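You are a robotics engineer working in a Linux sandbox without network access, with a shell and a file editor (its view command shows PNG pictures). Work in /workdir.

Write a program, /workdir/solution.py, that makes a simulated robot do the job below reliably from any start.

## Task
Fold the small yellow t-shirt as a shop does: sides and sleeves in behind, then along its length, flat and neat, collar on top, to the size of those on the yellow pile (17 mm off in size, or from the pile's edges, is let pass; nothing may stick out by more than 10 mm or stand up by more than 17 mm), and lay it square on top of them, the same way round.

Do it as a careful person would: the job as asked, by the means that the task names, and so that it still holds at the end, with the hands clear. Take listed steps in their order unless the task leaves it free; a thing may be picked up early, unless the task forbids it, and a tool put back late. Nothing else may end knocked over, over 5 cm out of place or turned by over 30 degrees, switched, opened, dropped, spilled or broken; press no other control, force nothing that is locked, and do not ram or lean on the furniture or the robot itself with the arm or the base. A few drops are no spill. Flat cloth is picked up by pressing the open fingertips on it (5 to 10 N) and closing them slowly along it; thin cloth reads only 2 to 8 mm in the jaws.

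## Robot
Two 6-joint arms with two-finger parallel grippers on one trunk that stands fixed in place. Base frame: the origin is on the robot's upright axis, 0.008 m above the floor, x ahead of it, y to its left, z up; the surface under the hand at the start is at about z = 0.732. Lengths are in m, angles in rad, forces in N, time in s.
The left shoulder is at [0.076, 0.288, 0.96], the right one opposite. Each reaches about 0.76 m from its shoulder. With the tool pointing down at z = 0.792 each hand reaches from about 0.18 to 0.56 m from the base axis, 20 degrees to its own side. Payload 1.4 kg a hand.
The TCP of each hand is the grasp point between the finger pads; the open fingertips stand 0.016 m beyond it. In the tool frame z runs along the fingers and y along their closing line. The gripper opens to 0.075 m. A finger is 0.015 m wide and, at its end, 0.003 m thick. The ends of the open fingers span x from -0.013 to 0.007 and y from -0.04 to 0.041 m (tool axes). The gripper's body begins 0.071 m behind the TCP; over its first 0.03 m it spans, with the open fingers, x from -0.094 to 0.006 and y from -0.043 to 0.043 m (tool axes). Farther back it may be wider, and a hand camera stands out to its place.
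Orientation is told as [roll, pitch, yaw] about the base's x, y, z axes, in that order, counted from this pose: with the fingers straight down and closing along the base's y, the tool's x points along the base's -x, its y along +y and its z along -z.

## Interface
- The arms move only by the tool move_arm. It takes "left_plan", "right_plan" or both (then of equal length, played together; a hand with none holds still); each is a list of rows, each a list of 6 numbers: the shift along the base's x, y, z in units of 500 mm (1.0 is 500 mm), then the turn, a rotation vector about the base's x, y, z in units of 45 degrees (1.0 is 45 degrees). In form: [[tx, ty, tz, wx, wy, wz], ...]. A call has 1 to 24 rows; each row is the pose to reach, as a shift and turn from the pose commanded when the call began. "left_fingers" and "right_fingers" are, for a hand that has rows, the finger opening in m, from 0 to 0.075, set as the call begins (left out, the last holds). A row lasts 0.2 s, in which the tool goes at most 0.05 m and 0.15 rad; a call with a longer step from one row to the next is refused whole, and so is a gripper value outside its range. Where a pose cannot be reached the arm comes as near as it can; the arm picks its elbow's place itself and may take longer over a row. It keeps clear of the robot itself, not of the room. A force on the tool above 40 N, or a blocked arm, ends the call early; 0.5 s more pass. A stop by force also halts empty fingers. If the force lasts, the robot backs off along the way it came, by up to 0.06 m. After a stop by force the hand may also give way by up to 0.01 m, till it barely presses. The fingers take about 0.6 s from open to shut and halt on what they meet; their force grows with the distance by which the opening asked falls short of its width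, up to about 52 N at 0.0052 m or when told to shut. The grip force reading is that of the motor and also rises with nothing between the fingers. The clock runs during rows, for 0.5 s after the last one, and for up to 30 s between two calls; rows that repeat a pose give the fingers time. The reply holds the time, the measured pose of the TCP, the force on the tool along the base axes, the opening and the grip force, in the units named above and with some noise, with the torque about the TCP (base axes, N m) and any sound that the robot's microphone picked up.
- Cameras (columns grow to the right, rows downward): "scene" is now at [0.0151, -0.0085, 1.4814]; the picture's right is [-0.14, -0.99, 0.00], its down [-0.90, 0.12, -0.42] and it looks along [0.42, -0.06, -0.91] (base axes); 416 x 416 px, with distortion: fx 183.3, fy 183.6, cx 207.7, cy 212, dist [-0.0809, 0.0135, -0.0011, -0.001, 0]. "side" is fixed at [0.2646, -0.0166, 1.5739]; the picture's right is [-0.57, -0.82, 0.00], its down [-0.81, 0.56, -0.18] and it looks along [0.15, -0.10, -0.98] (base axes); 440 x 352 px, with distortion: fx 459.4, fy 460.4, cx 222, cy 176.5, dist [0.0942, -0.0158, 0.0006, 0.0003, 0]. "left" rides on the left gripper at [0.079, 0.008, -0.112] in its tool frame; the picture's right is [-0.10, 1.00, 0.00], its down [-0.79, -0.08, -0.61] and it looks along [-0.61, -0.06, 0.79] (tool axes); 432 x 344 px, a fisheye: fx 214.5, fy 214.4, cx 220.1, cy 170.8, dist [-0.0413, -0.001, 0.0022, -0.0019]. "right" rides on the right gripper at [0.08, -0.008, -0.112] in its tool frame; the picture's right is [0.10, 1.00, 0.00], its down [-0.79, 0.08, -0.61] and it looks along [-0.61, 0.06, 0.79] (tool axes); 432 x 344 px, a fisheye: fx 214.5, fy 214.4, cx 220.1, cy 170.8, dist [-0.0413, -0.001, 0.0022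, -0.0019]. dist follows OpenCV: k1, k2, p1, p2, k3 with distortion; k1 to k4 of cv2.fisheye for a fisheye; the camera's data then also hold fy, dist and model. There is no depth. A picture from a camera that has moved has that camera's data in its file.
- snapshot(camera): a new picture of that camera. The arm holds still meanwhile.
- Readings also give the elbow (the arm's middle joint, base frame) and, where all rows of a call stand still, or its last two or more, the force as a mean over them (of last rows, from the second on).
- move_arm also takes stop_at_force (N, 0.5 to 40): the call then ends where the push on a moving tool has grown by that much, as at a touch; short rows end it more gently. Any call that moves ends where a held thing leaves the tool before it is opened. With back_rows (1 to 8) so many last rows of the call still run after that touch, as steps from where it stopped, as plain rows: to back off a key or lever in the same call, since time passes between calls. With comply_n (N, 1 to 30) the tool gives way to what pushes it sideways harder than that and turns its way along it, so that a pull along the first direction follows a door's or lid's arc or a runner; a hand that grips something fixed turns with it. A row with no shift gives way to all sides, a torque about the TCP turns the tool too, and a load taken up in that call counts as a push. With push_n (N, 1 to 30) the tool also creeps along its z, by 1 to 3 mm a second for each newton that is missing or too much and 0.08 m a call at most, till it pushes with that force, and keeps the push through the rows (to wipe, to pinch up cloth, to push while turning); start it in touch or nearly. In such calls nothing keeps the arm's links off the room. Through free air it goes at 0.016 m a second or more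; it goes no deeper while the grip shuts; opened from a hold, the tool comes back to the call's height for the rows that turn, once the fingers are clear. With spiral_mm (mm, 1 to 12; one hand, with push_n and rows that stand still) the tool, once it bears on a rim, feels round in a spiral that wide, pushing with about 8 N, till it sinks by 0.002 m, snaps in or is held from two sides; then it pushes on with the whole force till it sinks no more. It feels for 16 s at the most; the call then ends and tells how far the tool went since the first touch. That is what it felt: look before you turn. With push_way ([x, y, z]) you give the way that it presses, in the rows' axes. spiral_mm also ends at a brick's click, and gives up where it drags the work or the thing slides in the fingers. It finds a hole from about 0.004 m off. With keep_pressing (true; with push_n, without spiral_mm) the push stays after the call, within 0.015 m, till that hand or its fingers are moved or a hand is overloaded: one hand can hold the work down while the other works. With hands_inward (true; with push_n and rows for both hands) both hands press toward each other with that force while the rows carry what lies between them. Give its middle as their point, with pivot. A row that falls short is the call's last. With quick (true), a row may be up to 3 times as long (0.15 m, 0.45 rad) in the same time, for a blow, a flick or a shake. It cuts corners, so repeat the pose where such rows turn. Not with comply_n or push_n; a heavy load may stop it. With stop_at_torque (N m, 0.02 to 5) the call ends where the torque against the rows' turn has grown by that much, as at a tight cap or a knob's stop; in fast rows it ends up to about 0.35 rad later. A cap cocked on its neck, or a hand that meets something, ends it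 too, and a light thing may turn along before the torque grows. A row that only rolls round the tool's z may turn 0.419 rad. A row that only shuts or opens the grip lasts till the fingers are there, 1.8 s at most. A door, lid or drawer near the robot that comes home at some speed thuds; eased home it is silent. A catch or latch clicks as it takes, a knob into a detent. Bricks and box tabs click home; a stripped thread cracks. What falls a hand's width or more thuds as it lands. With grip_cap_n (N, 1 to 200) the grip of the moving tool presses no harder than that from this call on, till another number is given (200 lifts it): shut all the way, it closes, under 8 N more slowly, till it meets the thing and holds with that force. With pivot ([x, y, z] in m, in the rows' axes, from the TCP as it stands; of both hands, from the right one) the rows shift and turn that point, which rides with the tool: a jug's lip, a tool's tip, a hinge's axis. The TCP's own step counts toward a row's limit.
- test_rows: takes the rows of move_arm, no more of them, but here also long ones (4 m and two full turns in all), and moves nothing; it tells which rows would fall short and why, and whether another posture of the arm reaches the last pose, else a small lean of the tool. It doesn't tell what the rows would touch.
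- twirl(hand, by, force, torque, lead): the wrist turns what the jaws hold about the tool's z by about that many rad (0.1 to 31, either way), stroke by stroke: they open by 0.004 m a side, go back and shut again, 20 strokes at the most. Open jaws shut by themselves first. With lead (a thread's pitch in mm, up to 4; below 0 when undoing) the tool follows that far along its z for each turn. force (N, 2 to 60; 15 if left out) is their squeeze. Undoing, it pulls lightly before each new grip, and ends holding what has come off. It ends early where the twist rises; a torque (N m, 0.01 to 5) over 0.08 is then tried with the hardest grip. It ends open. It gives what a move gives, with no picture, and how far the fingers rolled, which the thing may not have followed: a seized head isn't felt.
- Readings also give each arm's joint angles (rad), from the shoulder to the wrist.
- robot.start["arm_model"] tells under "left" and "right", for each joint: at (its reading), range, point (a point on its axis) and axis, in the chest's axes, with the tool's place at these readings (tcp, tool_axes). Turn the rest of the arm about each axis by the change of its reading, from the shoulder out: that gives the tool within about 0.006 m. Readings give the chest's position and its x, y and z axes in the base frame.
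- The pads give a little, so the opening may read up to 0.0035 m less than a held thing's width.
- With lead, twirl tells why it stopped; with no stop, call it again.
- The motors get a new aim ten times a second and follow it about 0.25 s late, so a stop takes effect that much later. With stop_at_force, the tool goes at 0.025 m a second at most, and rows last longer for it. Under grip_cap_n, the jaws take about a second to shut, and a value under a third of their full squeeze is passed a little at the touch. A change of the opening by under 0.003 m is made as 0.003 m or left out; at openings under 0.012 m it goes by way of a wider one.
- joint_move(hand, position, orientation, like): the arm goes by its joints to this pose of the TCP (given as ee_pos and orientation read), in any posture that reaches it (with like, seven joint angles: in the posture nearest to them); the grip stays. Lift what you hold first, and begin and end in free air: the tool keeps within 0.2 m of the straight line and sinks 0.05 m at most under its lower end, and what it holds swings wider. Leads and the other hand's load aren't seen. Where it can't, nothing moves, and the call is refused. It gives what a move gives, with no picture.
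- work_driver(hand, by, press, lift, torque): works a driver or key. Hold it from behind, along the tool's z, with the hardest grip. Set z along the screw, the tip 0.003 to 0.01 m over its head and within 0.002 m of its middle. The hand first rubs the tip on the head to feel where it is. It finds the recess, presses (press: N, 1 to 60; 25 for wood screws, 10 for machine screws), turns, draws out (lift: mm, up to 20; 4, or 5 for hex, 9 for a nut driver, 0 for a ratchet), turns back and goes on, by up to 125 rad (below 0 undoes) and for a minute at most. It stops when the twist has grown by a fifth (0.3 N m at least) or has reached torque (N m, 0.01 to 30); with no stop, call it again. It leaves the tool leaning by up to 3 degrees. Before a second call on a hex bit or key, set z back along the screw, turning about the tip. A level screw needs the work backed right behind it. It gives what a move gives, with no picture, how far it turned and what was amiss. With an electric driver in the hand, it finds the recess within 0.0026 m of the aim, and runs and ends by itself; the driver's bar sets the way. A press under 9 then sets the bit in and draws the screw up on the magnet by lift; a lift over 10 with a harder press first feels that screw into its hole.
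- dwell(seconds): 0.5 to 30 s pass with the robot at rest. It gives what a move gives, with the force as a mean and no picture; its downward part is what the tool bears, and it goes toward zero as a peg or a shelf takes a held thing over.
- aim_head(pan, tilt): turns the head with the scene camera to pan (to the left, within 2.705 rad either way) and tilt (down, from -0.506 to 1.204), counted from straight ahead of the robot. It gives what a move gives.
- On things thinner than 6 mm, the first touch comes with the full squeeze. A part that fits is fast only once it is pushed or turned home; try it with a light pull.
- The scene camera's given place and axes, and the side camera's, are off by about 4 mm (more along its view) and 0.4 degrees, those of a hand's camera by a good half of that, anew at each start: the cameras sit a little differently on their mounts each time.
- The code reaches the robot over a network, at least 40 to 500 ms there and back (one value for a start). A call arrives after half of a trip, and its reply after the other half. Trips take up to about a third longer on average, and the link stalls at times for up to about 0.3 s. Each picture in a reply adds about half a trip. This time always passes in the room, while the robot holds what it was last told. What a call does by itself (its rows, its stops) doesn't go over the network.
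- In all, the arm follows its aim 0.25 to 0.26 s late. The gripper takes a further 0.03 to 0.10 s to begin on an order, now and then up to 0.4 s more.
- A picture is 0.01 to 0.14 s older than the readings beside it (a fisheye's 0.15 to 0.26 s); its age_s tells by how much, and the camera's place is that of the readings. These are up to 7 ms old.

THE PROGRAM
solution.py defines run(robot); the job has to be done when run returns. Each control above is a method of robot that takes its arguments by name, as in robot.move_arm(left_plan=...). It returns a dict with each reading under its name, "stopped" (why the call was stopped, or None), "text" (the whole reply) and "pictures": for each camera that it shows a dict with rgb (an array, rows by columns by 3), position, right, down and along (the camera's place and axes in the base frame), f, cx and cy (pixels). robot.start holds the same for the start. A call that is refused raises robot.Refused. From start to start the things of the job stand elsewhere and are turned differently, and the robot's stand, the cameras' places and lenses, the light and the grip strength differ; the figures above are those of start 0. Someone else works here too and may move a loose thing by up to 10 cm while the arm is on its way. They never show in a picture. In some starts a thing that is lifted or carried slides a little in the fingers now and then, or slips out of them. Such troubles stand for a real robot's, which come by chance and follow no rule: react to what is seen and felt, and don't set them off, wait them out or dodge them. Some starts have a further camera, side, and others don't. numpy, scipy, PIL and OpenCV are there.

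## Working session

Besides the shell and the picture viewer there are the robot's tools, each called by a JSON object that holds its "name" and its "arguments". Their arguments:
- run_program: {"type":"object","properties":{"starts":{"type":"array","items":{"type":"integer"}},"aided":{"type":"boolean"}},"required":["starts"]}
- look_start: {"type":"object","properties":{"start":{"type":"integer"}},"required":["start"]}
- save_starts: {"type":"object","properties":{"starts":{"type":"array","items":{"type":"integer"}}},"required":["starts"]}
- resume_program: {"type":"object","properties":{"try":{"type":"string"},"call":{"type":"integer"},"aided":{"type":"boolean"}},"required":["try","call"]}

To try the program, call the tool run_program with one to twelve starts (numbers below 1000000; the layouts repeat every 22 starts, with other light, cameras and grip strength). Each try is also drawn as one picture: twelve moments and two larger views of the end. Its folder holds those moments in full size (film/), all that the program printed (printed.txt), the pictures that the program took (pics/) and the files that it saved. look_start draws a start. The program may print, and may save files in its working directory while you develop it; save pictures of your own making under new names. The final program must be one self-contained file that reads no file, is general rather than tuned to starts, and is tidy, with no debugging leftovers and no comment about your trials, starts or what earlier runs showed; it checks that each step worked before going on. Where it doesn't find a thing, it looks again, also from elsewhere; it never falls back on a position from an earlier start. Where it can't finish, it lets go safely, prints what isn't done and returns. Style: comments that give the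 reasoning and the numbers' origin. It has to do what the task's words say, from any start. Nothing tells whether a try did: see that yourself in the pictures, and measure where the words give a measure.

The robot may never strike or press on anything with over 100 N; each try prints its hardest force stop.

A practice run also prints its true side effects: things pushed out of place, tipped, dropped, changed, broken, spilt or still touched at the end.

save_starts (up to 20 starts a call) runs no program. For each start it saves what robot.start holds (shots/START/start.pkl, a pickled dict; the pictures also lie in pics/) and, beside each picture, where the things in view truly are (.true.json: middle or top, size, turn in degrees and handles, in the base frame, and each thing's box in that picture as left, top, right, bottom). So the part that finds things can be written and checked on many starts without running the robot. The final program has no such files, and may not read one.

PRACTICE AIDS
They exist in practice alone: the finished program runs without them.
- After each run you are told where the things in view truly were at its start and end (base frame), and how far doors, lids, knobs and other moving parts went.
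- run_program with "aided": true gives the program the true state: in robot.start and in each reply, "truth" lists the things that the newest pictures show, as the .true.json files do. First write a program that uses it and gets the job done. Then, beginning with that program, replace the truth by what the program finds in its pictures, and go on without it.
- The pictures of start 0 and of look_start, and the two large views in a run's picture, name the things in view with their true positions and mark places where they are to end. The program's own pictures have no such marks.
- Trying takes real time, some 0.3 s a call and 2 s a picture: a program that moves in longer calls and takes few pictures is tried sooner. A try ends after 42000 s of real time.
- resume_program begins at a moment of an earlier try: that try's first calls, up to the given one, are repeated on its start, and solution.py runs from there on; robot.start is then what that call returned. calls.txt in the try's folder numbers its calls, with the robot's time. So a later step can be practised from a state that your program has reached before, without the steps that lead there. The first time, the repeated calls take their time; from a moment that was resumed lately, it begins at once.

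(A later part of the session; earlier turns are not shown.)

```bash
cd /workdir && ls && wc -l src/* dev/*.py && cat src/a_geom.py src/c_rig.py
```

```text
dev
pics
runs
shots
solution.py
src
start0
state
   122 src/a_geom.py
   269 src/b_vision.py
   140 src/c_rig.py
    40 src/d_cal.py
    53 dev/base.py
    17 dev/calan.py
    36 dev/calan2.py
    22 dev/calan3.py
    28 dev/caltest.py
    23 dev/cam.py
    52 dev/col.py
    34 dev/colfit.py
    11 dev/crop.py
    16 dev/dbg.py
    33 dev/e1.py
    34 dev/e2.py
    36 dev/e3.py
    22 dev/e4.py
    39 dev/e5.py
    36 dev/e6.py
    36 dev/e7.py
    10 dev/e8.py
    20 dev/feas.py
    56 dev/hooks.py
    32 dev/kin.py
    13 dev/kin0.py
    25 dev/lay.py
     6 dev/ld.py
    13 dev/mont.py
    81 dev/p1.py
    95 dev/p2.py
   112 dev/p3.py
    28 dev/plate.py
    27 dev/tips.py
    26 dev/tmpl.py
    20 dev/top.py
    12 dev/v.py
    16 dev/vw.py
  1691 total
import cv2
import numpy as np
from scipy.ndimage import map_coordinates
from scipy.optimize import minimize
from scipy.spatial.transform import Rotation


class Trouble(Exception):
    """A step failed in a way that the program cannot put right."""


# ---------------------------------------------------------------------------
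# Geometry and the arms' kinematics
# ---------------------------------------------------------------------------

HANDS = ("left", "right")
SIDE = {"left": 1.0, "right": -1.0}
OTHER = {"left": "right", "right": "left"}
UP = np.array([0.0, 0.0, 1.0])
DOWN = np.diag([-1.0, 1.0, -1.0])       # the tool's axes at orientation [0, 0, 0]
TIP = np.array([0.001, 0.0, 0.016])     # between the fingers' pointed ends, in tool axes

# Lengths and ranges are those of arm_model, written for the six moving joints:
# swing, shoulder, elbow, wrist pitch, wrist yaw, roll.
UPPER_ARM, FOREARM, WRIST = 0.264, np.array([0.245, 0.0, 0.06]), 0.074
HAND = np.array([0.1663, 0.0, -0.044])
FLANGE = np.array([[0.0, 0.0, 1.0], [0.0, 1.0, 0.0], [-1.0, 0.0, 0.0]])
JOINT_LOW = np.array([-2.5, -1.536, 0.035, -1.536, -1.536, -2.059])
JOINT_HIGH = np.array([2.5, 2.059, 3.054, 1.536, 1.536, 2.059])


def rot_x(a):
    c, s = np.cos(a), np.sin(a)
    return np.array([[1, 0, 0], [0, c, -s], [0, s, c]])


def rot_y(a):
    c, s = np.cos(a), np.sin(a)
    return np.array([[c, 0, s], [0, 1, 0], [-s, 0, c]])


def rot_z(a):
    c, s = np.cos(a), np.sin(a)
    return np.array([[c, -s, 0], [s, c, 0], [0, 0, 1]])


def rot(vector):
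    return cv2.Rodrigues(np.asarray(vector, float))[0]


def rot_vector(matrix):
    return Rotation.from_matrix(matrix).as_rotvec()


def unit(v):
    return v / np.linalg.norm(v, axis=-1, keepdims=True).clip(1e-12)


def wrap(angle):
    return (angle + np.pi) % (2 * np.pi) - np.pi


def best_fit(misfit, x, outlier=np.inf, rounds=5):
    """Gauss-Newton least squares in which misfits beyond outlier count for little."""
    x = np.array(x, float)
    for _ in range(rounds):
        r = misfit(x)
        slope = np.stack([(misfit(x + step) - r) / 1e-6 for step in 1e-6 * np.eye(len(x))], 1)
        weight = 1 / np.sqrt(1 + (r / outlier) ** 2)
        x = x - np.linalg.lstsq(slope * weight[:, None], r * weight, rcond=1e-6)[0]
    return x, misfit(x)


def shoulder(hand):
    return np.array([0.06, 0.3 * SIDE[hand], 0.96])


def forward(hand, q):
    """The arm's joints (shoulder, elbow, wrist pitch, wrist centre), TCP and tool axes."""
    swing = rot_z(q[0])
    upper = swing @ rot_y(q[1])
    fore = upper @ rot_y(q[2] - np.pi / 2)
    wrist = fore @ rot_y(q[3])
    flange = wrist @ rot_z(q[4]) @ rot_x(q[5])
    joints = shoulder(hand) + np.cumsum(
        [0.02 * swing[:, 0], UPPER_ARM * upper[:, 2], fore @ FOREARM, WRIST * wrist[:, 0]], axis=0)
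    return joints, joints[3] + flange @ HAND, flange @ FLANGE


def inverse(hand, tcp, axes):
    """Joint angles for a TCP pose, and the margins (rad) to the arm's limits; below 0: out of reach."""
    flange = axes @ FLANGE.T
    centre = tcp - flange @ HAND - shoulder(hand)
    swing = np.arctan2(centre[1], centre[0])
    m = rot_z(-swing) @ flange
    pitch = np.arctan2(-m[2, 0], m[0, 0])
    out = np.hypot(centre[0], centre[1]) - 0.02 - WRIST * np.cos(pitch)
    up = centre[2] + WRIST * np.sin(pitch)
    fore, span = np.hypot(FOREARM[0], FOREARM[2]), np.hypot(out, up)
    bend = np.arccos(np.clip((span**2 - UPPER_ARM**2 - fore**2) / (2 * UPPER_ARM * fore), -1, 1))
    lift = np.arctan2(out, up) - np.arctan2(fore * np.sin(bend), UPPER_ARM + fore * np.cos(bend))
    elbow = bend + np.arctan2(FOREARM[2], FOREARM[0])
    q = np.array([swing, lift, elbow, pitch - lift - elbow + np.pi / 2,
                  np.arcsin(np.clip(m[1, 0], -1, 1)), np.arctan2(-m[1, 2], m[1, 1])])
    # A centimetre short of the stretched arm counts like 0.1 rad short of a stop.
    return q, np.concatenate([q - JOINT_LOW, JOINT_HIGH - q, [10 * (UPPER_ARM + fore - span)]])


class Frame:
    """A thing's place on the table: u runs toward its collar, v to the left of that, w up."""

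    def __init__(self, x, y, z, yaw):
        self.origin, self.yaw, self.axes = np.array([x, y, z], float), yaw, rot_z(yaw)

    def at(self, u, v, w=0.0):
        return self.origin + np.stack(np.broadcast_arrays(u, v, w), -1) @ self.axes.T

    def local(self, points):
        return (points - self.origin) @ self.axes

    def moved(self, u, v, turn=0.0, w=0.0):
        return Frame(*self.at(u, v, w), self.yaw + turn)


# ---------------------------------------------------------------------------
# Moving the arms
# ---------------------------------------------------------------------------

OPEN = 0.075
# Swung out to the sides, the arms hide neither the shirt nor the pile from the head.
PARK = {"left": np.array([1.15, 0.15, 1.65, 1.3, 0.0, 0.0]), "right": np.array([-1.45, 0.15, 1.65, 1.3, 0.0, 0.0])}
# The robot refuses poses that bring a hand near the beam that carries its arms. Fitted to test_rows'
# answers, to 5 mm: the beam's middle and half sizes, and the hand as balls (tool x, y, z, radius)
# for the camera, the motor, the two finger roots and the two fingertips.
BEAM_MIDDLE, BEAM_HALF = np.array([0.0, 0.0, 0.824]), np.array([0.147, 0.424, 0.033])
HAND_BALLS = np.array([[0.085, 0.0, -0.12, 0.03], [-0.08, 0.0, -0.072, 0.06],
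                       [-0.005, 0.028, -0.061, 0.033], [-0.005, -0.028, -0.061, 0.033],
                       [-0.004, 0.016, -0.006, 0.031], [-0.004, -0.016, -0.006, 0.031]])


def aim(yaw, pitch=0.0, lean=0.0):
    """Tool axes with the camera behind and the jaws closing across the heading yaw.

    pitch swings the fingers from straight down toward that heading, lean toward its left.
    """
    return rot_z(yaw) @ rot_x(lean) @ rot_y(-pitch) @ DOWN


class Rig:
    """The robot, moved by true fingertip poses (position, tool axes)."""

    def __init__(self, robot):
        self.robot, self.reply, self.cal = robot, robot.start, Calibration()
        self.asked = {}
        self.resync()

    def reading(self, hand):
        turn = Rotation.from_euler("xyz", self.reply[hand + "_orientation"]).as_matrix()
        return np.array(self.reply[hand + "_ee_pos"], float), turn @ DOWN

    def gap(self, hand):
        return self.reply[hand + "_finger_gap"]

    def resync(self, hands=HANDS):
        """Rows count from the commanded pose, which stops and pushing change; at rest in free air it is the reading."""
        self.asked.update({hand: self.reading(hand) for hand in hands})

    def tip(self, hand, commanded=False):
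        tcp, axes = self.cal.true_pose(hand, *(self.asked[hand] if commanded else self.reading(hand)))
        return tcp + axes @ TIP, axes

    def look(self, camera="scene"):
        view = View(self.robot.snapshot(camera=camera)["pictures"][camera])
        view.pose = self.cal.camera_pose(camera, view, self.reading(camera) if camera in HANDS else None)
        return view

    def face(self, point):
        """Turn the head to a point; the head is 0.74 m above the table."""
        tilt = np.arctan2(0.74, np.hypot(point[0], point[1]))
        self.reply = self.robot.aim_head(pan=float(np.arctan2(point[1], point[0])), tilt=float(min(tilt, 1.2)))

    def play(self, paths, fingers=None, **options):
        """Run lists of commanded TCP poses, 24 rows to a call. Returns why it stopped, or None."""
        count = max(map(len, paths.values()))
        for first in range(0, count, 24):
            call = dict(options)
            for hand, path in paths.items():
                rows = (path + path[-1:] * (count - len(path)))[first:first + 24]
                tcp, axes = self.asked[hand]
                call[hand + "_plan"] = [np.append((p - tcp) / 0.5, rot_vector(a @ axes.T) / (np.pi / 4)).tolist()
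                                        for p, a in rows]
                if fingers is not None and first == 0:
                    call[hand + "_fingers"] = float(fingers)
            self.reply = self.robot.move_arm(**call)
            self.asked.update({hand: path[:first + 24][-1] for hand, path in paths.items()})
            # A row that falls short also ends the call, but is told under a name of its own.
            short = [f"{key}: {value}" for key, value in self.reply.items()
                     if key != "text" and isinstance(value, str) and "short by" in value]
            if self.reply["stopped"] or short:
                self.resync(paths)
                return self.reply["stopped"] or short[0]
        return None

    def follow(self, paths, step=0.02, fingers=None, rest=0, **options):
        """Lead the fingertips through equally many poses per hand, at most step metres to a row."""
        corners = {hand: [self.asked[hand]] + [self.cal.command(hand, *pose) for pose in path]
                   for hand, path in paths.items()}
        rows = {hand: [] for hand in paths}
        for k in range(min(map(len, paths.values()))):
            legs = {hand: (c[k + 1][0] - c[k][0], rot_vector(c[k + 1][1] @ c[k][1].T)) for hand, c in corners.items()}
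            count = 1 + int(max(max(np.linalg.norm(shift) / step, np.linalg.norm(turn) / 0.14)
                                for shift, turn in legs.values()))
            for hand, (shift, turn) in legs.items():
                tcp, axes = corners[hand][k]
                rows[hand] += [(tcp + s * shift, rot(s * turn) @ axes) for s in np.arange(1, count + 1) / count]
        return self.play({hand: r + r[-1:] * rest for hand, r in rows.items()}, fingers, **options)

    def go(self, goals, **options):
        return self.follow({hand: [pose] for hand, pose in goals.items()}, **options)

    def stay(self, hands, rows=1, fingers=None, **options):
        return self.play({hand: [self.asked[hand]] * rows for hand in hands}, fingers, **options)

    def room(self, hand, tip, axes):
        """How far a pose is from the joints' limits, the robot's beam and the table; all above 0 if it will do."""
        tcp, asked = self.cal.command(hand, tip, axes)
        beyond = abs(tcp + HAND_BALLS[:, :3] @ asked.T - BEAM_MIDDLE) - BEAM_HALF
        beam = np.linalg.norm(beyond.clip(0), axis=1) + beyond.max(1).clip(max=0) - HAND_BALLS[:, 3]
        camera = (tip + axes @ (HAND_BALLS[0, :3] - TIP))[2] - HAND_BALLS[0, 3] - self.cal.table
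        return np.concatenate([inverse(hand, tcp, asked)[1] - 0.1, 10 * (beam - 0.005), [10 * (camera - 0.015)]])

    def ease(self, hand, tip, angles, give):
        """The pose nearest to aim(*angles) that the arm can take; each angle may be off by its give."""
        def axes(x):
            return aim(*(angles + x * give))

        x = np.zeros(3)
        if self.room(hand, tip, axes(x)).min() < 0:
            x = minimize(lambda x: x @ x, x, method="SLSQP", bounds=[(-1, 1)] * 3,
                         constraints={"type": "ineq", "fun": lambda x: self.room(hand, tip, axes(x))}).x
            if self.room(hand, tip, axes(x)).min() < -0.005:
                raise Trouble(f"the {hand} hand can't reach {tip.round(2)}")
        return tip, axes(x)

    def swing(self, goals, fingers=None):
        """Go through free air to these joint angles, evenly in all joints, so that no limit is met on the way."""
        starts = {hand: inverse(hand, *self.asked[hand])[0] for hand in goals}
        for count in range(1, 80):
            paths = {hand: [forward(hand, q)[1:] for q in np.linspace(starts[hand], goal, count + 1)]
                     for hand, goal in goals.items()}
            if all(np.linalg.norm(b[0] - a[0]) < 0.045 and np.linalg.norm(rot_vector(b[1] @ a[1].T)) < 0.14
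                   for path in paths.values() for a, b in zip(path, path[1:])):
                break
        stopped = self.play({hand: path[1:] + path[-1:] for hand, path in paths.items()}, fingers)
        if stopped:
            raise Trouble("an arm was stopped on its way: " + stopped)

    def travel(self, goals, fingers=None):
        self.swing({hand: inverse(hand, *self.cal.command(hand, *pose))[0] for hand, pose in goals.items()}, fingers)

    def park(self, hands=HANDS):
        self.swing({hand: PARK[hand] for hand in hands})
```

```bash
cd /workdir && cat src/b_vision.py src/d_cal.py dev/hooks.py
```

```text
# ---------------------------------------------------------------------------
# Pictures
# ---------------------------------------------------------------------------

# The flat shirt's pattern (u from the hem, v from the middle; measured in a picture
# from above): hem corner, armpit, the cuff's two ends, shoulder seam, collar.
HALF_PATTERN = [(-0.002, 0.167), (0.259, 0.168), (0.247, 0.204), (0.338, 0.262), (0.352, 0.246),
                (0.393, 0.176), (0.406, 0.149), (0.437, 0.071), (0.451, 0.054), (0.438, 0.031)]
PATTERN = np.array(HALF_PATTERN + [(0.4345, 0.0)] + [(u, -v) for u, v in HALF_PATTERN[::-1]])
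CLOTH_EDGE = 0.003      # height of the flat shirt's visible edge over the table


def outline_points(polygon, step=0.008):
    """Points along a clockwise polygon, and its outward normals there."""
    points, normals = [], []
    for a, b in zip(polygon, np.roll(polygon, -1, 0)):
        count = max(1, int(np.linalg.norm(b - a) / step))
        along = unit(b - a)
        points += [a + (b - a) * (k + 0.5) / count for k in range(count)]
        normals += [(-along[1], along[0])] * count
    return np.array(points), np.array(normals)


class View:
    """A picture, its camera's pose (columns of axes: right, down, along) and its colour classes."""

    def __init__(self, picture):
        self.lens = picture
        self.rgb = np.asarray(picture["rgb"], np.float32)
        self.told = (np.array(picture["position"], float),
                     np.array([picture[k] for k in ("right", "down", "along")], float).T)
        self.pose = self.told
        # Logarithms make the measures blind to brightness; the offset calms dark, grainy pixels.
        red, green, blue = np.moveaxis(np.log(cv2.GaussianBlur(self.rgb, (0, 0), 0.6) + 12), -1, 0)
        self.warmth = red - blue                # cloth and wood; not the grey robot or room
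        tint = 2 * green - red - blue           # cloth about 0.63, wood about 0.15
        warm = tint[self.warmth > 0.35]
        cloth, wood = warm[warm > 0.4], warm[warm <= 0.4]
        level = (np.median(cloth) + np.median(wood)) / 2 if min(len(cloth), len(wood)) > 300 else 0.4
        self.yellow = tint - level              # above 0 on yellow cloth

    def project(self, points, pose=None):
        """Pixel (column, row) of each point; far outside the picture where the lens can't see it."""
        position, axes = pose or self.pose
        x, y, z = np.moveaxis((points - position) @ axes, -1, 0)
        k = self.lens["dist"]
        radius = np.hypot(x, y).clip(1e-9)
        angle = np.arctan2(radius, z)
        if self.lens["model"] == "fisheye":
            t = angle**2
            scale = angle * (1 + t * (k[0] + t * (k[1] + t * (k[2] + t * k[3])))) / radius
            col, row, seen = x * scale, y * scale, angle < 1.35
        else:
            a, b = x / z.clip(0.02), y / z.clip(0.02)
            t = a * a + b * b
            scale = 1 + t * (k[0] + t * (k[1] + t * k[4]))
            col = a * scale + 2 * k[2] * a * b + k[3] * (t + 2 * a * a)
            row = b * scale + k[2] * (t + 2 * b * b) + 2 * k[3] * a * b
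            seen = angle < 1.08
        pixels = np.stack([self.lens["f"] * col + self.lens["cx"], self.lens["fy"] * row + self.lens["cy"]], -1)
        return np.where(seen[..., None], pixels, -1e3)

    @staticmethod
    def sample(image, pixels, outside=np.nan):
        return map_coordinates(image, [pixels[..., 1], pixels[..., 0]], order=1, cval=outside)

    def classes(self, points):
        """+1 where a point shows yellow cloth, -1 where it shows the table, 0 where it is hidden."""
        pixels = self.project(points)
        yellow, warm = self.sample(self.yellow, pixels, -1.0), self.sample(self.warmth, pixels, 0.0)
        return np.where(yellow > 0, 1.0, np.where(warm > 0.35, -1.0, 0.0))

    def edges(self, points, normals, reach):
        """Look across a predicted outline, reach pixels each way, for where cloth gives way to table.

        Returns the points that have such an edge, the edge's pixels and its normals in the picture.
        """
        pixels = self.project(points)
        along = self.project(points + 0.001 * np.cross(UP, normals)) - pixels
        across = unit(along[:, ::-1] * [-1, 1])
        across *= np.sign(np.sum((self.project(points + 0.001 * normals) - pixels) * across, 1))[:, None]
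        steps = np.arange(-reach, reach + 0.1, 0.5)
        line = self.sample(self.yellow, pixels[:, None] + steps[:, None] * across[:, None])
        cost = np.where((line[:, :-1] > 0) & (line[:, 1:] <= 0), abs(steps[:-1]), np.inf)
        found = pixels + (steps[cost.argmin(1)] + 0.25)[:, None] * across
        good = np.isfinite(cost.min(1)) & (self.sample(self.warmth, found + 3 * across, 0.0) > 0.35)
        good &= (self.sample(self.yellow, found + 3 * across) < 0) & (self.sample(self.yellow, found - 3 * across) > 0)
        points, found, across = points[good], found[good], across[good]
        # Blur mixes colours linearly, so the share of cloth colour summed across the edge
        # places it to a fraction of a pixel however sharp the camera is.
        steps = np.linspace(-2.5, 2.5, 11)
        line = self.sample(self.rgb @ np.float32([-1, 2, -1]), found[:, None] + steps[:, None] * across[:, None], 0.0)
        share = ((line - line[:, -1:]) / (line[:, :1] - line[:, -1:]).clip(1.0)).clip(-0.2, 1.2)
        return points, found + (0.5 * share.sum(1) - 2.75)[:, None] * across, across

    def trace(self, frame, a, b, height, reach=9):
        """The cloth's edge (u, v) near the line from a to b, with the table to that line's left."""
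        share = np.linspace(0, 1, 2 + int(np.linalg.norm(np.subtract(b, a)) / 0.005))[:, None]
        points = frame.at(*(a + share * np.subtract(b, a)).T, height)
        normal = unit(np.cross(UP, points[-1] - points[0]))
        points, found, across = self.edges(points, np.tile(normal, (len(points), 1)), reach)
        for _ in range(2):
            pixels = self.project(points)
            per_metre = np.sum((self.project(points + 0.001 * normal) - pixels) * across, 1) / 0.001
            points = points + (np.sum((found - pixels) * across, 1) / per_metre)[:, None] * normal
        return frame.local(points)[:, :2]


def on_table(frame, polygon, height):
    """A polygon's outline points and normals, laid out in a frame."""
    points, normals = outline_points(polygon)
    return frame.at(*points.T, height), frame.at(*normals.T) - frame.origin


def fit_outline(view, polygon, frame, height, reaches=(8, 4, 3)):
    """Shift and turn a frame until the polygon lies on the cloth's edges. Also the share that does."""
    total = len(outline_points(polygon)[0])
    for reach in reaches:
        points, found, across = view.edges(*on_table(frame, polygon, height), reach)
        if len(points) < 0.2 * total:
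            return frame, 0.0
        local, z = frame.local(points), frame.origin[2]

        def misfit(x):
            return np.sum((view.project(Frame(x[0], x[1], z, x[2]).at(*local.T)) - found) * across, 1)

        x, rest = best_fit(misfit, [*frame.origin[:2], frame.yaw], outlier=reach / 4)
        frame = Frame(x[0], x[1], z, x[2])
    return frame, np.sum(abs(rest) < 1.0) / total


def search_shirt(view, table):
    """Try the pattern at every place and turn on the table; returns the best frame and its fit."""
    cell, middle, half = 0.008, 0.225, 44       # the pattern fits in 44 cells round its middle
    xs, ys = np.arange(-0.2, 1.25, cell), np.arange(-1.1, 1.1, cell)
    seen = view.classes(Frame(0, 0, table, 0).at(xs[:, None], ys, CLOTH_EDGE)).astype(np.float32)
    best = (-np.inf,)
    for yaw in np.radians(np.arange(-180, 180, 5)):
        corners = (PATTERN - [middle, 0]) @ rot_z(yaw)[:2, :2].T / cell + half
        inside = cv2.fillPoly(np.zeros((2 * half + 1,) * 2, np.float32), [np.int32(corners[:, ::-1].round())], 1.0)
        score = cv2.matchTemplate(seen, 2 * inside - cv2.dilate(inside, np.ones((7, 7))), cv2.TM_CCORR)
        i, j = np.unravel_index(score.argmax(), score.shape)
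        best = max(best, (score[i, j], xs[i + half], ys[j + half], yaw))
    _, x, y, yaw = best
    return fit_outline(view, PATTERN, Frame(x - middle * np.cos(yaw), y - middle * np.sin(yaw), table, yaw), CLOTH_EDGE)


# ---------------------------------------------------------------------------
# Calibration
# ---------------------------------------------------------------------------

class Calibration:
    """Turns readings into true poses.

    The hands lie up to 2 cm and 6 degrees from where they are read, too much for pinching an edge.
    The flat shirt is a target of known shape that all cameras see, so one fit over a dozen pictures
    ties the head camera, both arms and the table together.
    """

    # Expected size of each error (m, rad). The camera mounts' are from the robot's description.
    HEAD_SPREAD = [0.004, 0.004, 0.006] + [0.007] * 3
    ARM_SPREAD = ([0.0025] * 3 + [0.005] * 3                    # the hand camera's mount
                  + [0.02, 0.005, 0.005, 0.01, 0.02]            # the arm's mount: shift and tilt
                  + [0.01, 0.03, 0.02, 0.07, 0.04, 0.05]        # the joints' zeros
                  + [0.02])                                     # the wrist's sag under the hand

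    def __init__(self):
        self.table = 0.738      # "about 0.732", give or take a centimetre: only a first guess
        self.errors = {"scene": np.zeros(6), "left": np.zeros(18), "right": np.zeros(18)}
        self.fingertips = []

    def true_pose(self, hand, tcp, axes, errors=None):
        """Where the TCP and tool axes are when they read so."""
        e = self.errors[hand] if errors is None else errors
        q = inverse(hand, tcp, axes)[0]
        _, model_tcp, model_axes = forward(hand, q)
        sag = e[17] * np.sin(q[4]) * np.cos(q[1] + q[2] + q[3])
        _, true_tcp, true_axes = forward(hand, q + e[11:17] + [0, 0, 0, 0, sag, 0])
        tilt = rot([e[9], e[10], 0.0])
        true_tcp = shoulder(hand) + e[6:9] + tilt @ (true_tcp - shoulder(hand))
        return tcp + true_tcp - model_tcp, tilt @ true_axes @ model_axes.T @ axes

    def command(self, hand, tip, axes):
        """The TCP pose to command so that the fingertips truly come to this pose."""
        goal = tip - axes @ TIP
        tcp, ask = goal, axes
        for _ in range(3):
            true_tcp, true_axes = self.true_pose(hand, tcp, ask)
            tcp, ask = tcp + goal - true_tcp, ask @ true_axes.T @ axes
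        return tcp, rot(rot_vector(ask))

    def camera_pose(self, camera, view, reading, errors=None):
        e = self.errors[camera] if errors is None else errors
        position, axes = view.told
        if camera in HANDS:
            true_tcp, true_axes = self.true_pose(camera, *reading, e)
            turn = true_axes @ reading[1].T
            position, axes = true_tcp + turn @ (position - reading[0]), turn @ axes
        return position + axes @ e[:3], axes @ rot(e[3:6])

    def note_fingertips(self, hand, view, reading):
        """Find the open fingers' dark ends in their camera's picture: they tell how it sits on the hand."""
        # The points of the two ends that stand highest in the picture, in tool axes.
        ends = reading[0] + np.array([[0.008, -0.0385, 0.0127], [0.008, 0.0385, 0.0127]]) @ reading[1].T
        found = []
        for col, row in view.project(ends, view.told).astype(int) - 16:
            patch = cv2.resize(view.rgb[row:row + 33, col:col + 33, 0], None, fx=4, fy=4, interpolation=cv2.INTER_CUBIC)
            dark = patch < (np.median(patch) + np.percentile(patch, 3)) / 2
            _, labels, stats, _ = cv2.connectedComponentsWithStats(np.uint8(dark))
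            rows, cols = np.nonzero(labels == 1 + stats[1:, cv2.CC_STAT_AREA].argmax())
            if rows.min() == 0 or dark.mean() > 0.35:       # something else that is dark lies behind it
                return
            found.append([col + cols[rows < rows.min() + 6].mean() / 4 - 0.375, row + rows.min() / 4 - 0.5])
        self.fingertips.append((hand, view, ends, np.array(found)))

    @staticmethod
    def match(view, shirt):
        """Move one camera freely until the pattern lies on the shirt; returns the edges found, or None."""
        points, normals = on_table(shirt, PATTERN, CLOTH_EDGE)
        position, axes = view.pose
        rim = np.stack([points - 0.012 * normals, points + 0.012 * normals])
        best = (-np.inf,)
        for a in np.arange(-0.2, 0.21, 0.025):
            for b in np.arange(-0.2, 0.21, 0.025):
                view.pose = position, axes @ rot([a, b, 0.0])
                inner, outer = view.classes(rim)
                best = max(best, (inner.sum() - outer.sum() - 50 * np.hypot(a, b), a, b))

        def pose(x):
            return position + x[:3], axes @ rot(x[3:])

        x = np.array([0, 0, 0, best[1], best[2], 0.0])
        for reach in (16, 12, 8, 5, 3):
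            view.pose = pose(x)
            seen, found, across = view.edges(points, normals, reach)
            if len(seen) < 50:
                return None

            def misfit(x):
                return np.append(np.sum((view.project(seen, pose(x)) - found) * across, 1), x[:3] / 0.02)

            x, rest = best_fit(misfit, x, outlier=reach / 4)
        close = abs(rest[:-3]) < 1.5
        return (shirt.local(seen[close]), found[close], across[close]) if close.mean() > 0.75 else None

    def solve(self, shots, shirt):
        """Fit all errors and the shirt's place to shots of (camera, view, reading, edges)."""
        parts = {"scene": slice(4, 10), "left": slice(10, 28), "right": slice(28, 46)}
        spread = np.array(self.HEAD_SPREAD + 2 * self.ARM_SPREAD)

        def misfit(x):
            frame, rows = Frame(*x[:4]), []
            for camera, view, reading, (local, found, across) in shots:
                pose = self.camera_pose(camera, view, reading, x[parts[camera]])
                # The head is stiff; a hand's pictures also carry the play in its joints.
                weight = 2.0 if camera == "scene" else 0.4
                rows.append(weight * np.sum((view.project(frame.at(*local.T), pose) - found) * across, 1))
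            for hand, view, ends, found in self.fingertips:
                e, (position, axes) = x[parts[hand]], view.told
                rows.append((view.project(ends, (position + axes @ e[:3], axes @ rot(e[3:6]))) - found).ravel())
            return np.concatenate(rows + [x[4:] / spread])

        start = np.concatenate([shirt.origin, [shirt.yaw]] + [self.errors[c] for c in parts])
        x, rest = best_fit(misfit, start, rounds=3)
        self.errors = {camera: x[part] for camera, part in parts.items()}
        self.table = x[2]
        return Frame(*x[:4]), np.sqrt(np.mean(rest**2))


def calibrate(rig):
    """Find the flat shirt and use it to calibrate the cameras and arms. Returns its frame."""
    cal = rig.cal = Calibration()
    shirt, share = search_shirt(rig.look(), cal.table)
    middle, shots = shirt.at(0.23, 0.0), []

    def shoot(camera):
        view = rig.look(camera)
        reading = rig.reading(camera) if camera in HANDS else None
        edges = cal.match(view, shirt)
        if edges is not None:
            shots.append((camera, view, reading, edges))
            if reading:
                cal.note_fingertips(camera, view, reading)

    for aside in (-0.45, 0.25, -0.1):
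        rig.face(middle + [0.0, aside, 0.0])
        shoot("scene")
    for hand in HANDS:
        toward = middle - shoulder(hand)
        bearing = np.arctan2(toward[1], toward[0])
        for k, (swing, reach, height, pitch, lean, roll) in enumerate(CALIBRATION_POSES):
            s = SIDE[hand]
            arm = Frame(*shoulder(hand)[:2], cal.table, bearing + s * swing)
            rig.travel({hand: (arm.at(reach, 0.0, height), aim(arm.yaw, pitch, s * lean) @ rot_z(s * roll))})
            shoot(hand)
            if k == 0:
                shirt, _ = cal.solve(shots, shirt)
        rig.park([hand])
    shirt, misfit = cal.solve(shots, shirt)
    return shirt, misfit, len(shots)


# Swing from the bearing of the shirt, reach, height, pitch, lean and roll: spread over the poses of the work.
CALIBRATION_POSES = [(0.2, 0.40, 0.20, 0.15, 0.0, 0.0), (0.4, 0.52, 0.11, 0.45, 0.1, 0.6),
                     (0.3, 0.33, 0.11, 0.1, -0.3, 1.1), (0.0, 0.42, 0.10, 0.1, 0.2, 0.2),
                     (0.0, 0.58, 0.12, 0.55, 0.1, -0.4), (-0.45, 0.47, 0.11, 0.1, 0.1, -1.1),
                     (-0.3, 0.30, 0.11, 0.45, 0.2, -1.0), (0.1, 0.26, 0.15, 0.4, -0.1, 0.0)]

# ---- development hooks ----
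import os, time, pickle
START=int(os.getcwd().split('start')[-1].split('_')[0]) if 'start' in os.getcwd() else -1
T0=time.time()
def LOG(*a):
    with open('log.txt','a') as f: print(*a,file=f)
np.set_printoptions(suppress=True,linewidth=200)
CTX={'frame':None,'tag':'','n':0,'calls':0}
_play=Rig.play
def play(s,paths,fingers=None,**o):
    r=_play(s,paths,fingers,**o)
    F=CTX['frame']
    ex={k:v for k,v in s.reply.items() if isinstance(v,str) and k not in('text','stopped','stops so far')}
    if ex: LOG('   EXTRA',ex)
    if F is not None:
        for h in paths:
            p,R=s.reading(h)
            LOG(f"{CTX['tag']:8s} t={s.reply['t']:.1f} rt={time.time()-T0:.0f} {h[0]} tip={(F.local(s.tip(h)[0])*1e3).round(1)} lag={((p-s.asked[h][0])*1e3).round(1)} {np.degrees(rot_vector(R@s.asked[h][1].T)).round(1)} F={s.reply[h+'_ft_force']} gap={s.gap(h)*1e3:.1f} gf={s.reply[h+'_finger_force']} m={inverse(h,p,R)[1].min():.2f} {r or ''}")
    return r
Rig.play=play
def look(s,camera='scene'):
    r=s.robot.snapshot(camera=camera); view=View(r['pictures'][camera])
    view.pose=s.cal.camera_pose(camera,view,s.reading(camera) if camera in HANDS else None) if camera!='side' else view.told
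    F=CTX['frame']
    if F is not None:
        CTX['n']+=1
        pickle.dump(dict(pic=r['pictures'][camera],pose=view.pose,frame=(*F.origin,F.yaw),truth=r.get('truth'),tips={h:s.tip(h) for h in HANDS}),open(f"v{CTX['n']:02d}_{camera}_{CTX['tag']}.pkl",'wb'))
        if r.get('truth') and camera=='scene':
            for t in r['truth']:
                if 'own_corners' in t: LOG('   truth',(F.local(np.array(t['own_corners']+[t['neck']]))*1e3).round().astype(int).tolist(),'top',round((t['top_z']-F.origin[2])*1e3))
    return view
Rig.look=look
def tag(t): CTX['tag']=t
def save_state(rig,name,**kw):
    os.makedirs('/workdir/state',exist_ok=True)
    pickle.dump(dict(errors=rig.cal.errors,table=rig.cal.table,asked=rig.asked,t=rig.reply['t'],**kw),open(name+'.state','wb')); LOG('STATE',name,rig.reply['t'])
def begin(robot):
    rig=Rig(robot); rig.park(); fn=f'/workdir/state/cal_{START}.pkl'
    if os.path.exists(fn):
        d=pickle.load(open(fn,'rb')); rig.cal.errors,rig.cal.table=d['errors'],d['table']; F=Frame(*d['F']); rig.face(F.at(0.23,0)+[0,-0.1,0])
    else:
        F,mis,n=calibrate(rig); LOG('cal',mis,n,F.origin,F.yaw,rig.reply['t'],time.time()-T0)
        d=dict(errors=rig.cal.errors,table=rig.cal.table,F=(*F.origin,F.yaw))
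        pickle.dump(d,open('cal.state','wb'))
        try: pickle.dump(d,open(fn,'wb'))
        except OSError as e: LOG('nocache',e)
    CTX['frame']=F
    return rig,F

def widths(view,F,us=(0.02,0.12,0.22,0.32,0.40),z=0.01):
    vs=np.arange(-0.3,0.3,0.001); out=[]
    for u in us:
        m=np.nonzero(view.classes(F.at(u,vs,z))>0)[0]
        out.append((int(round(vs[m[-1]]*1e3)),int(round(vs[m[0]]*1e3))) if len(m) else (0,0))
    return np.array(out).T
```

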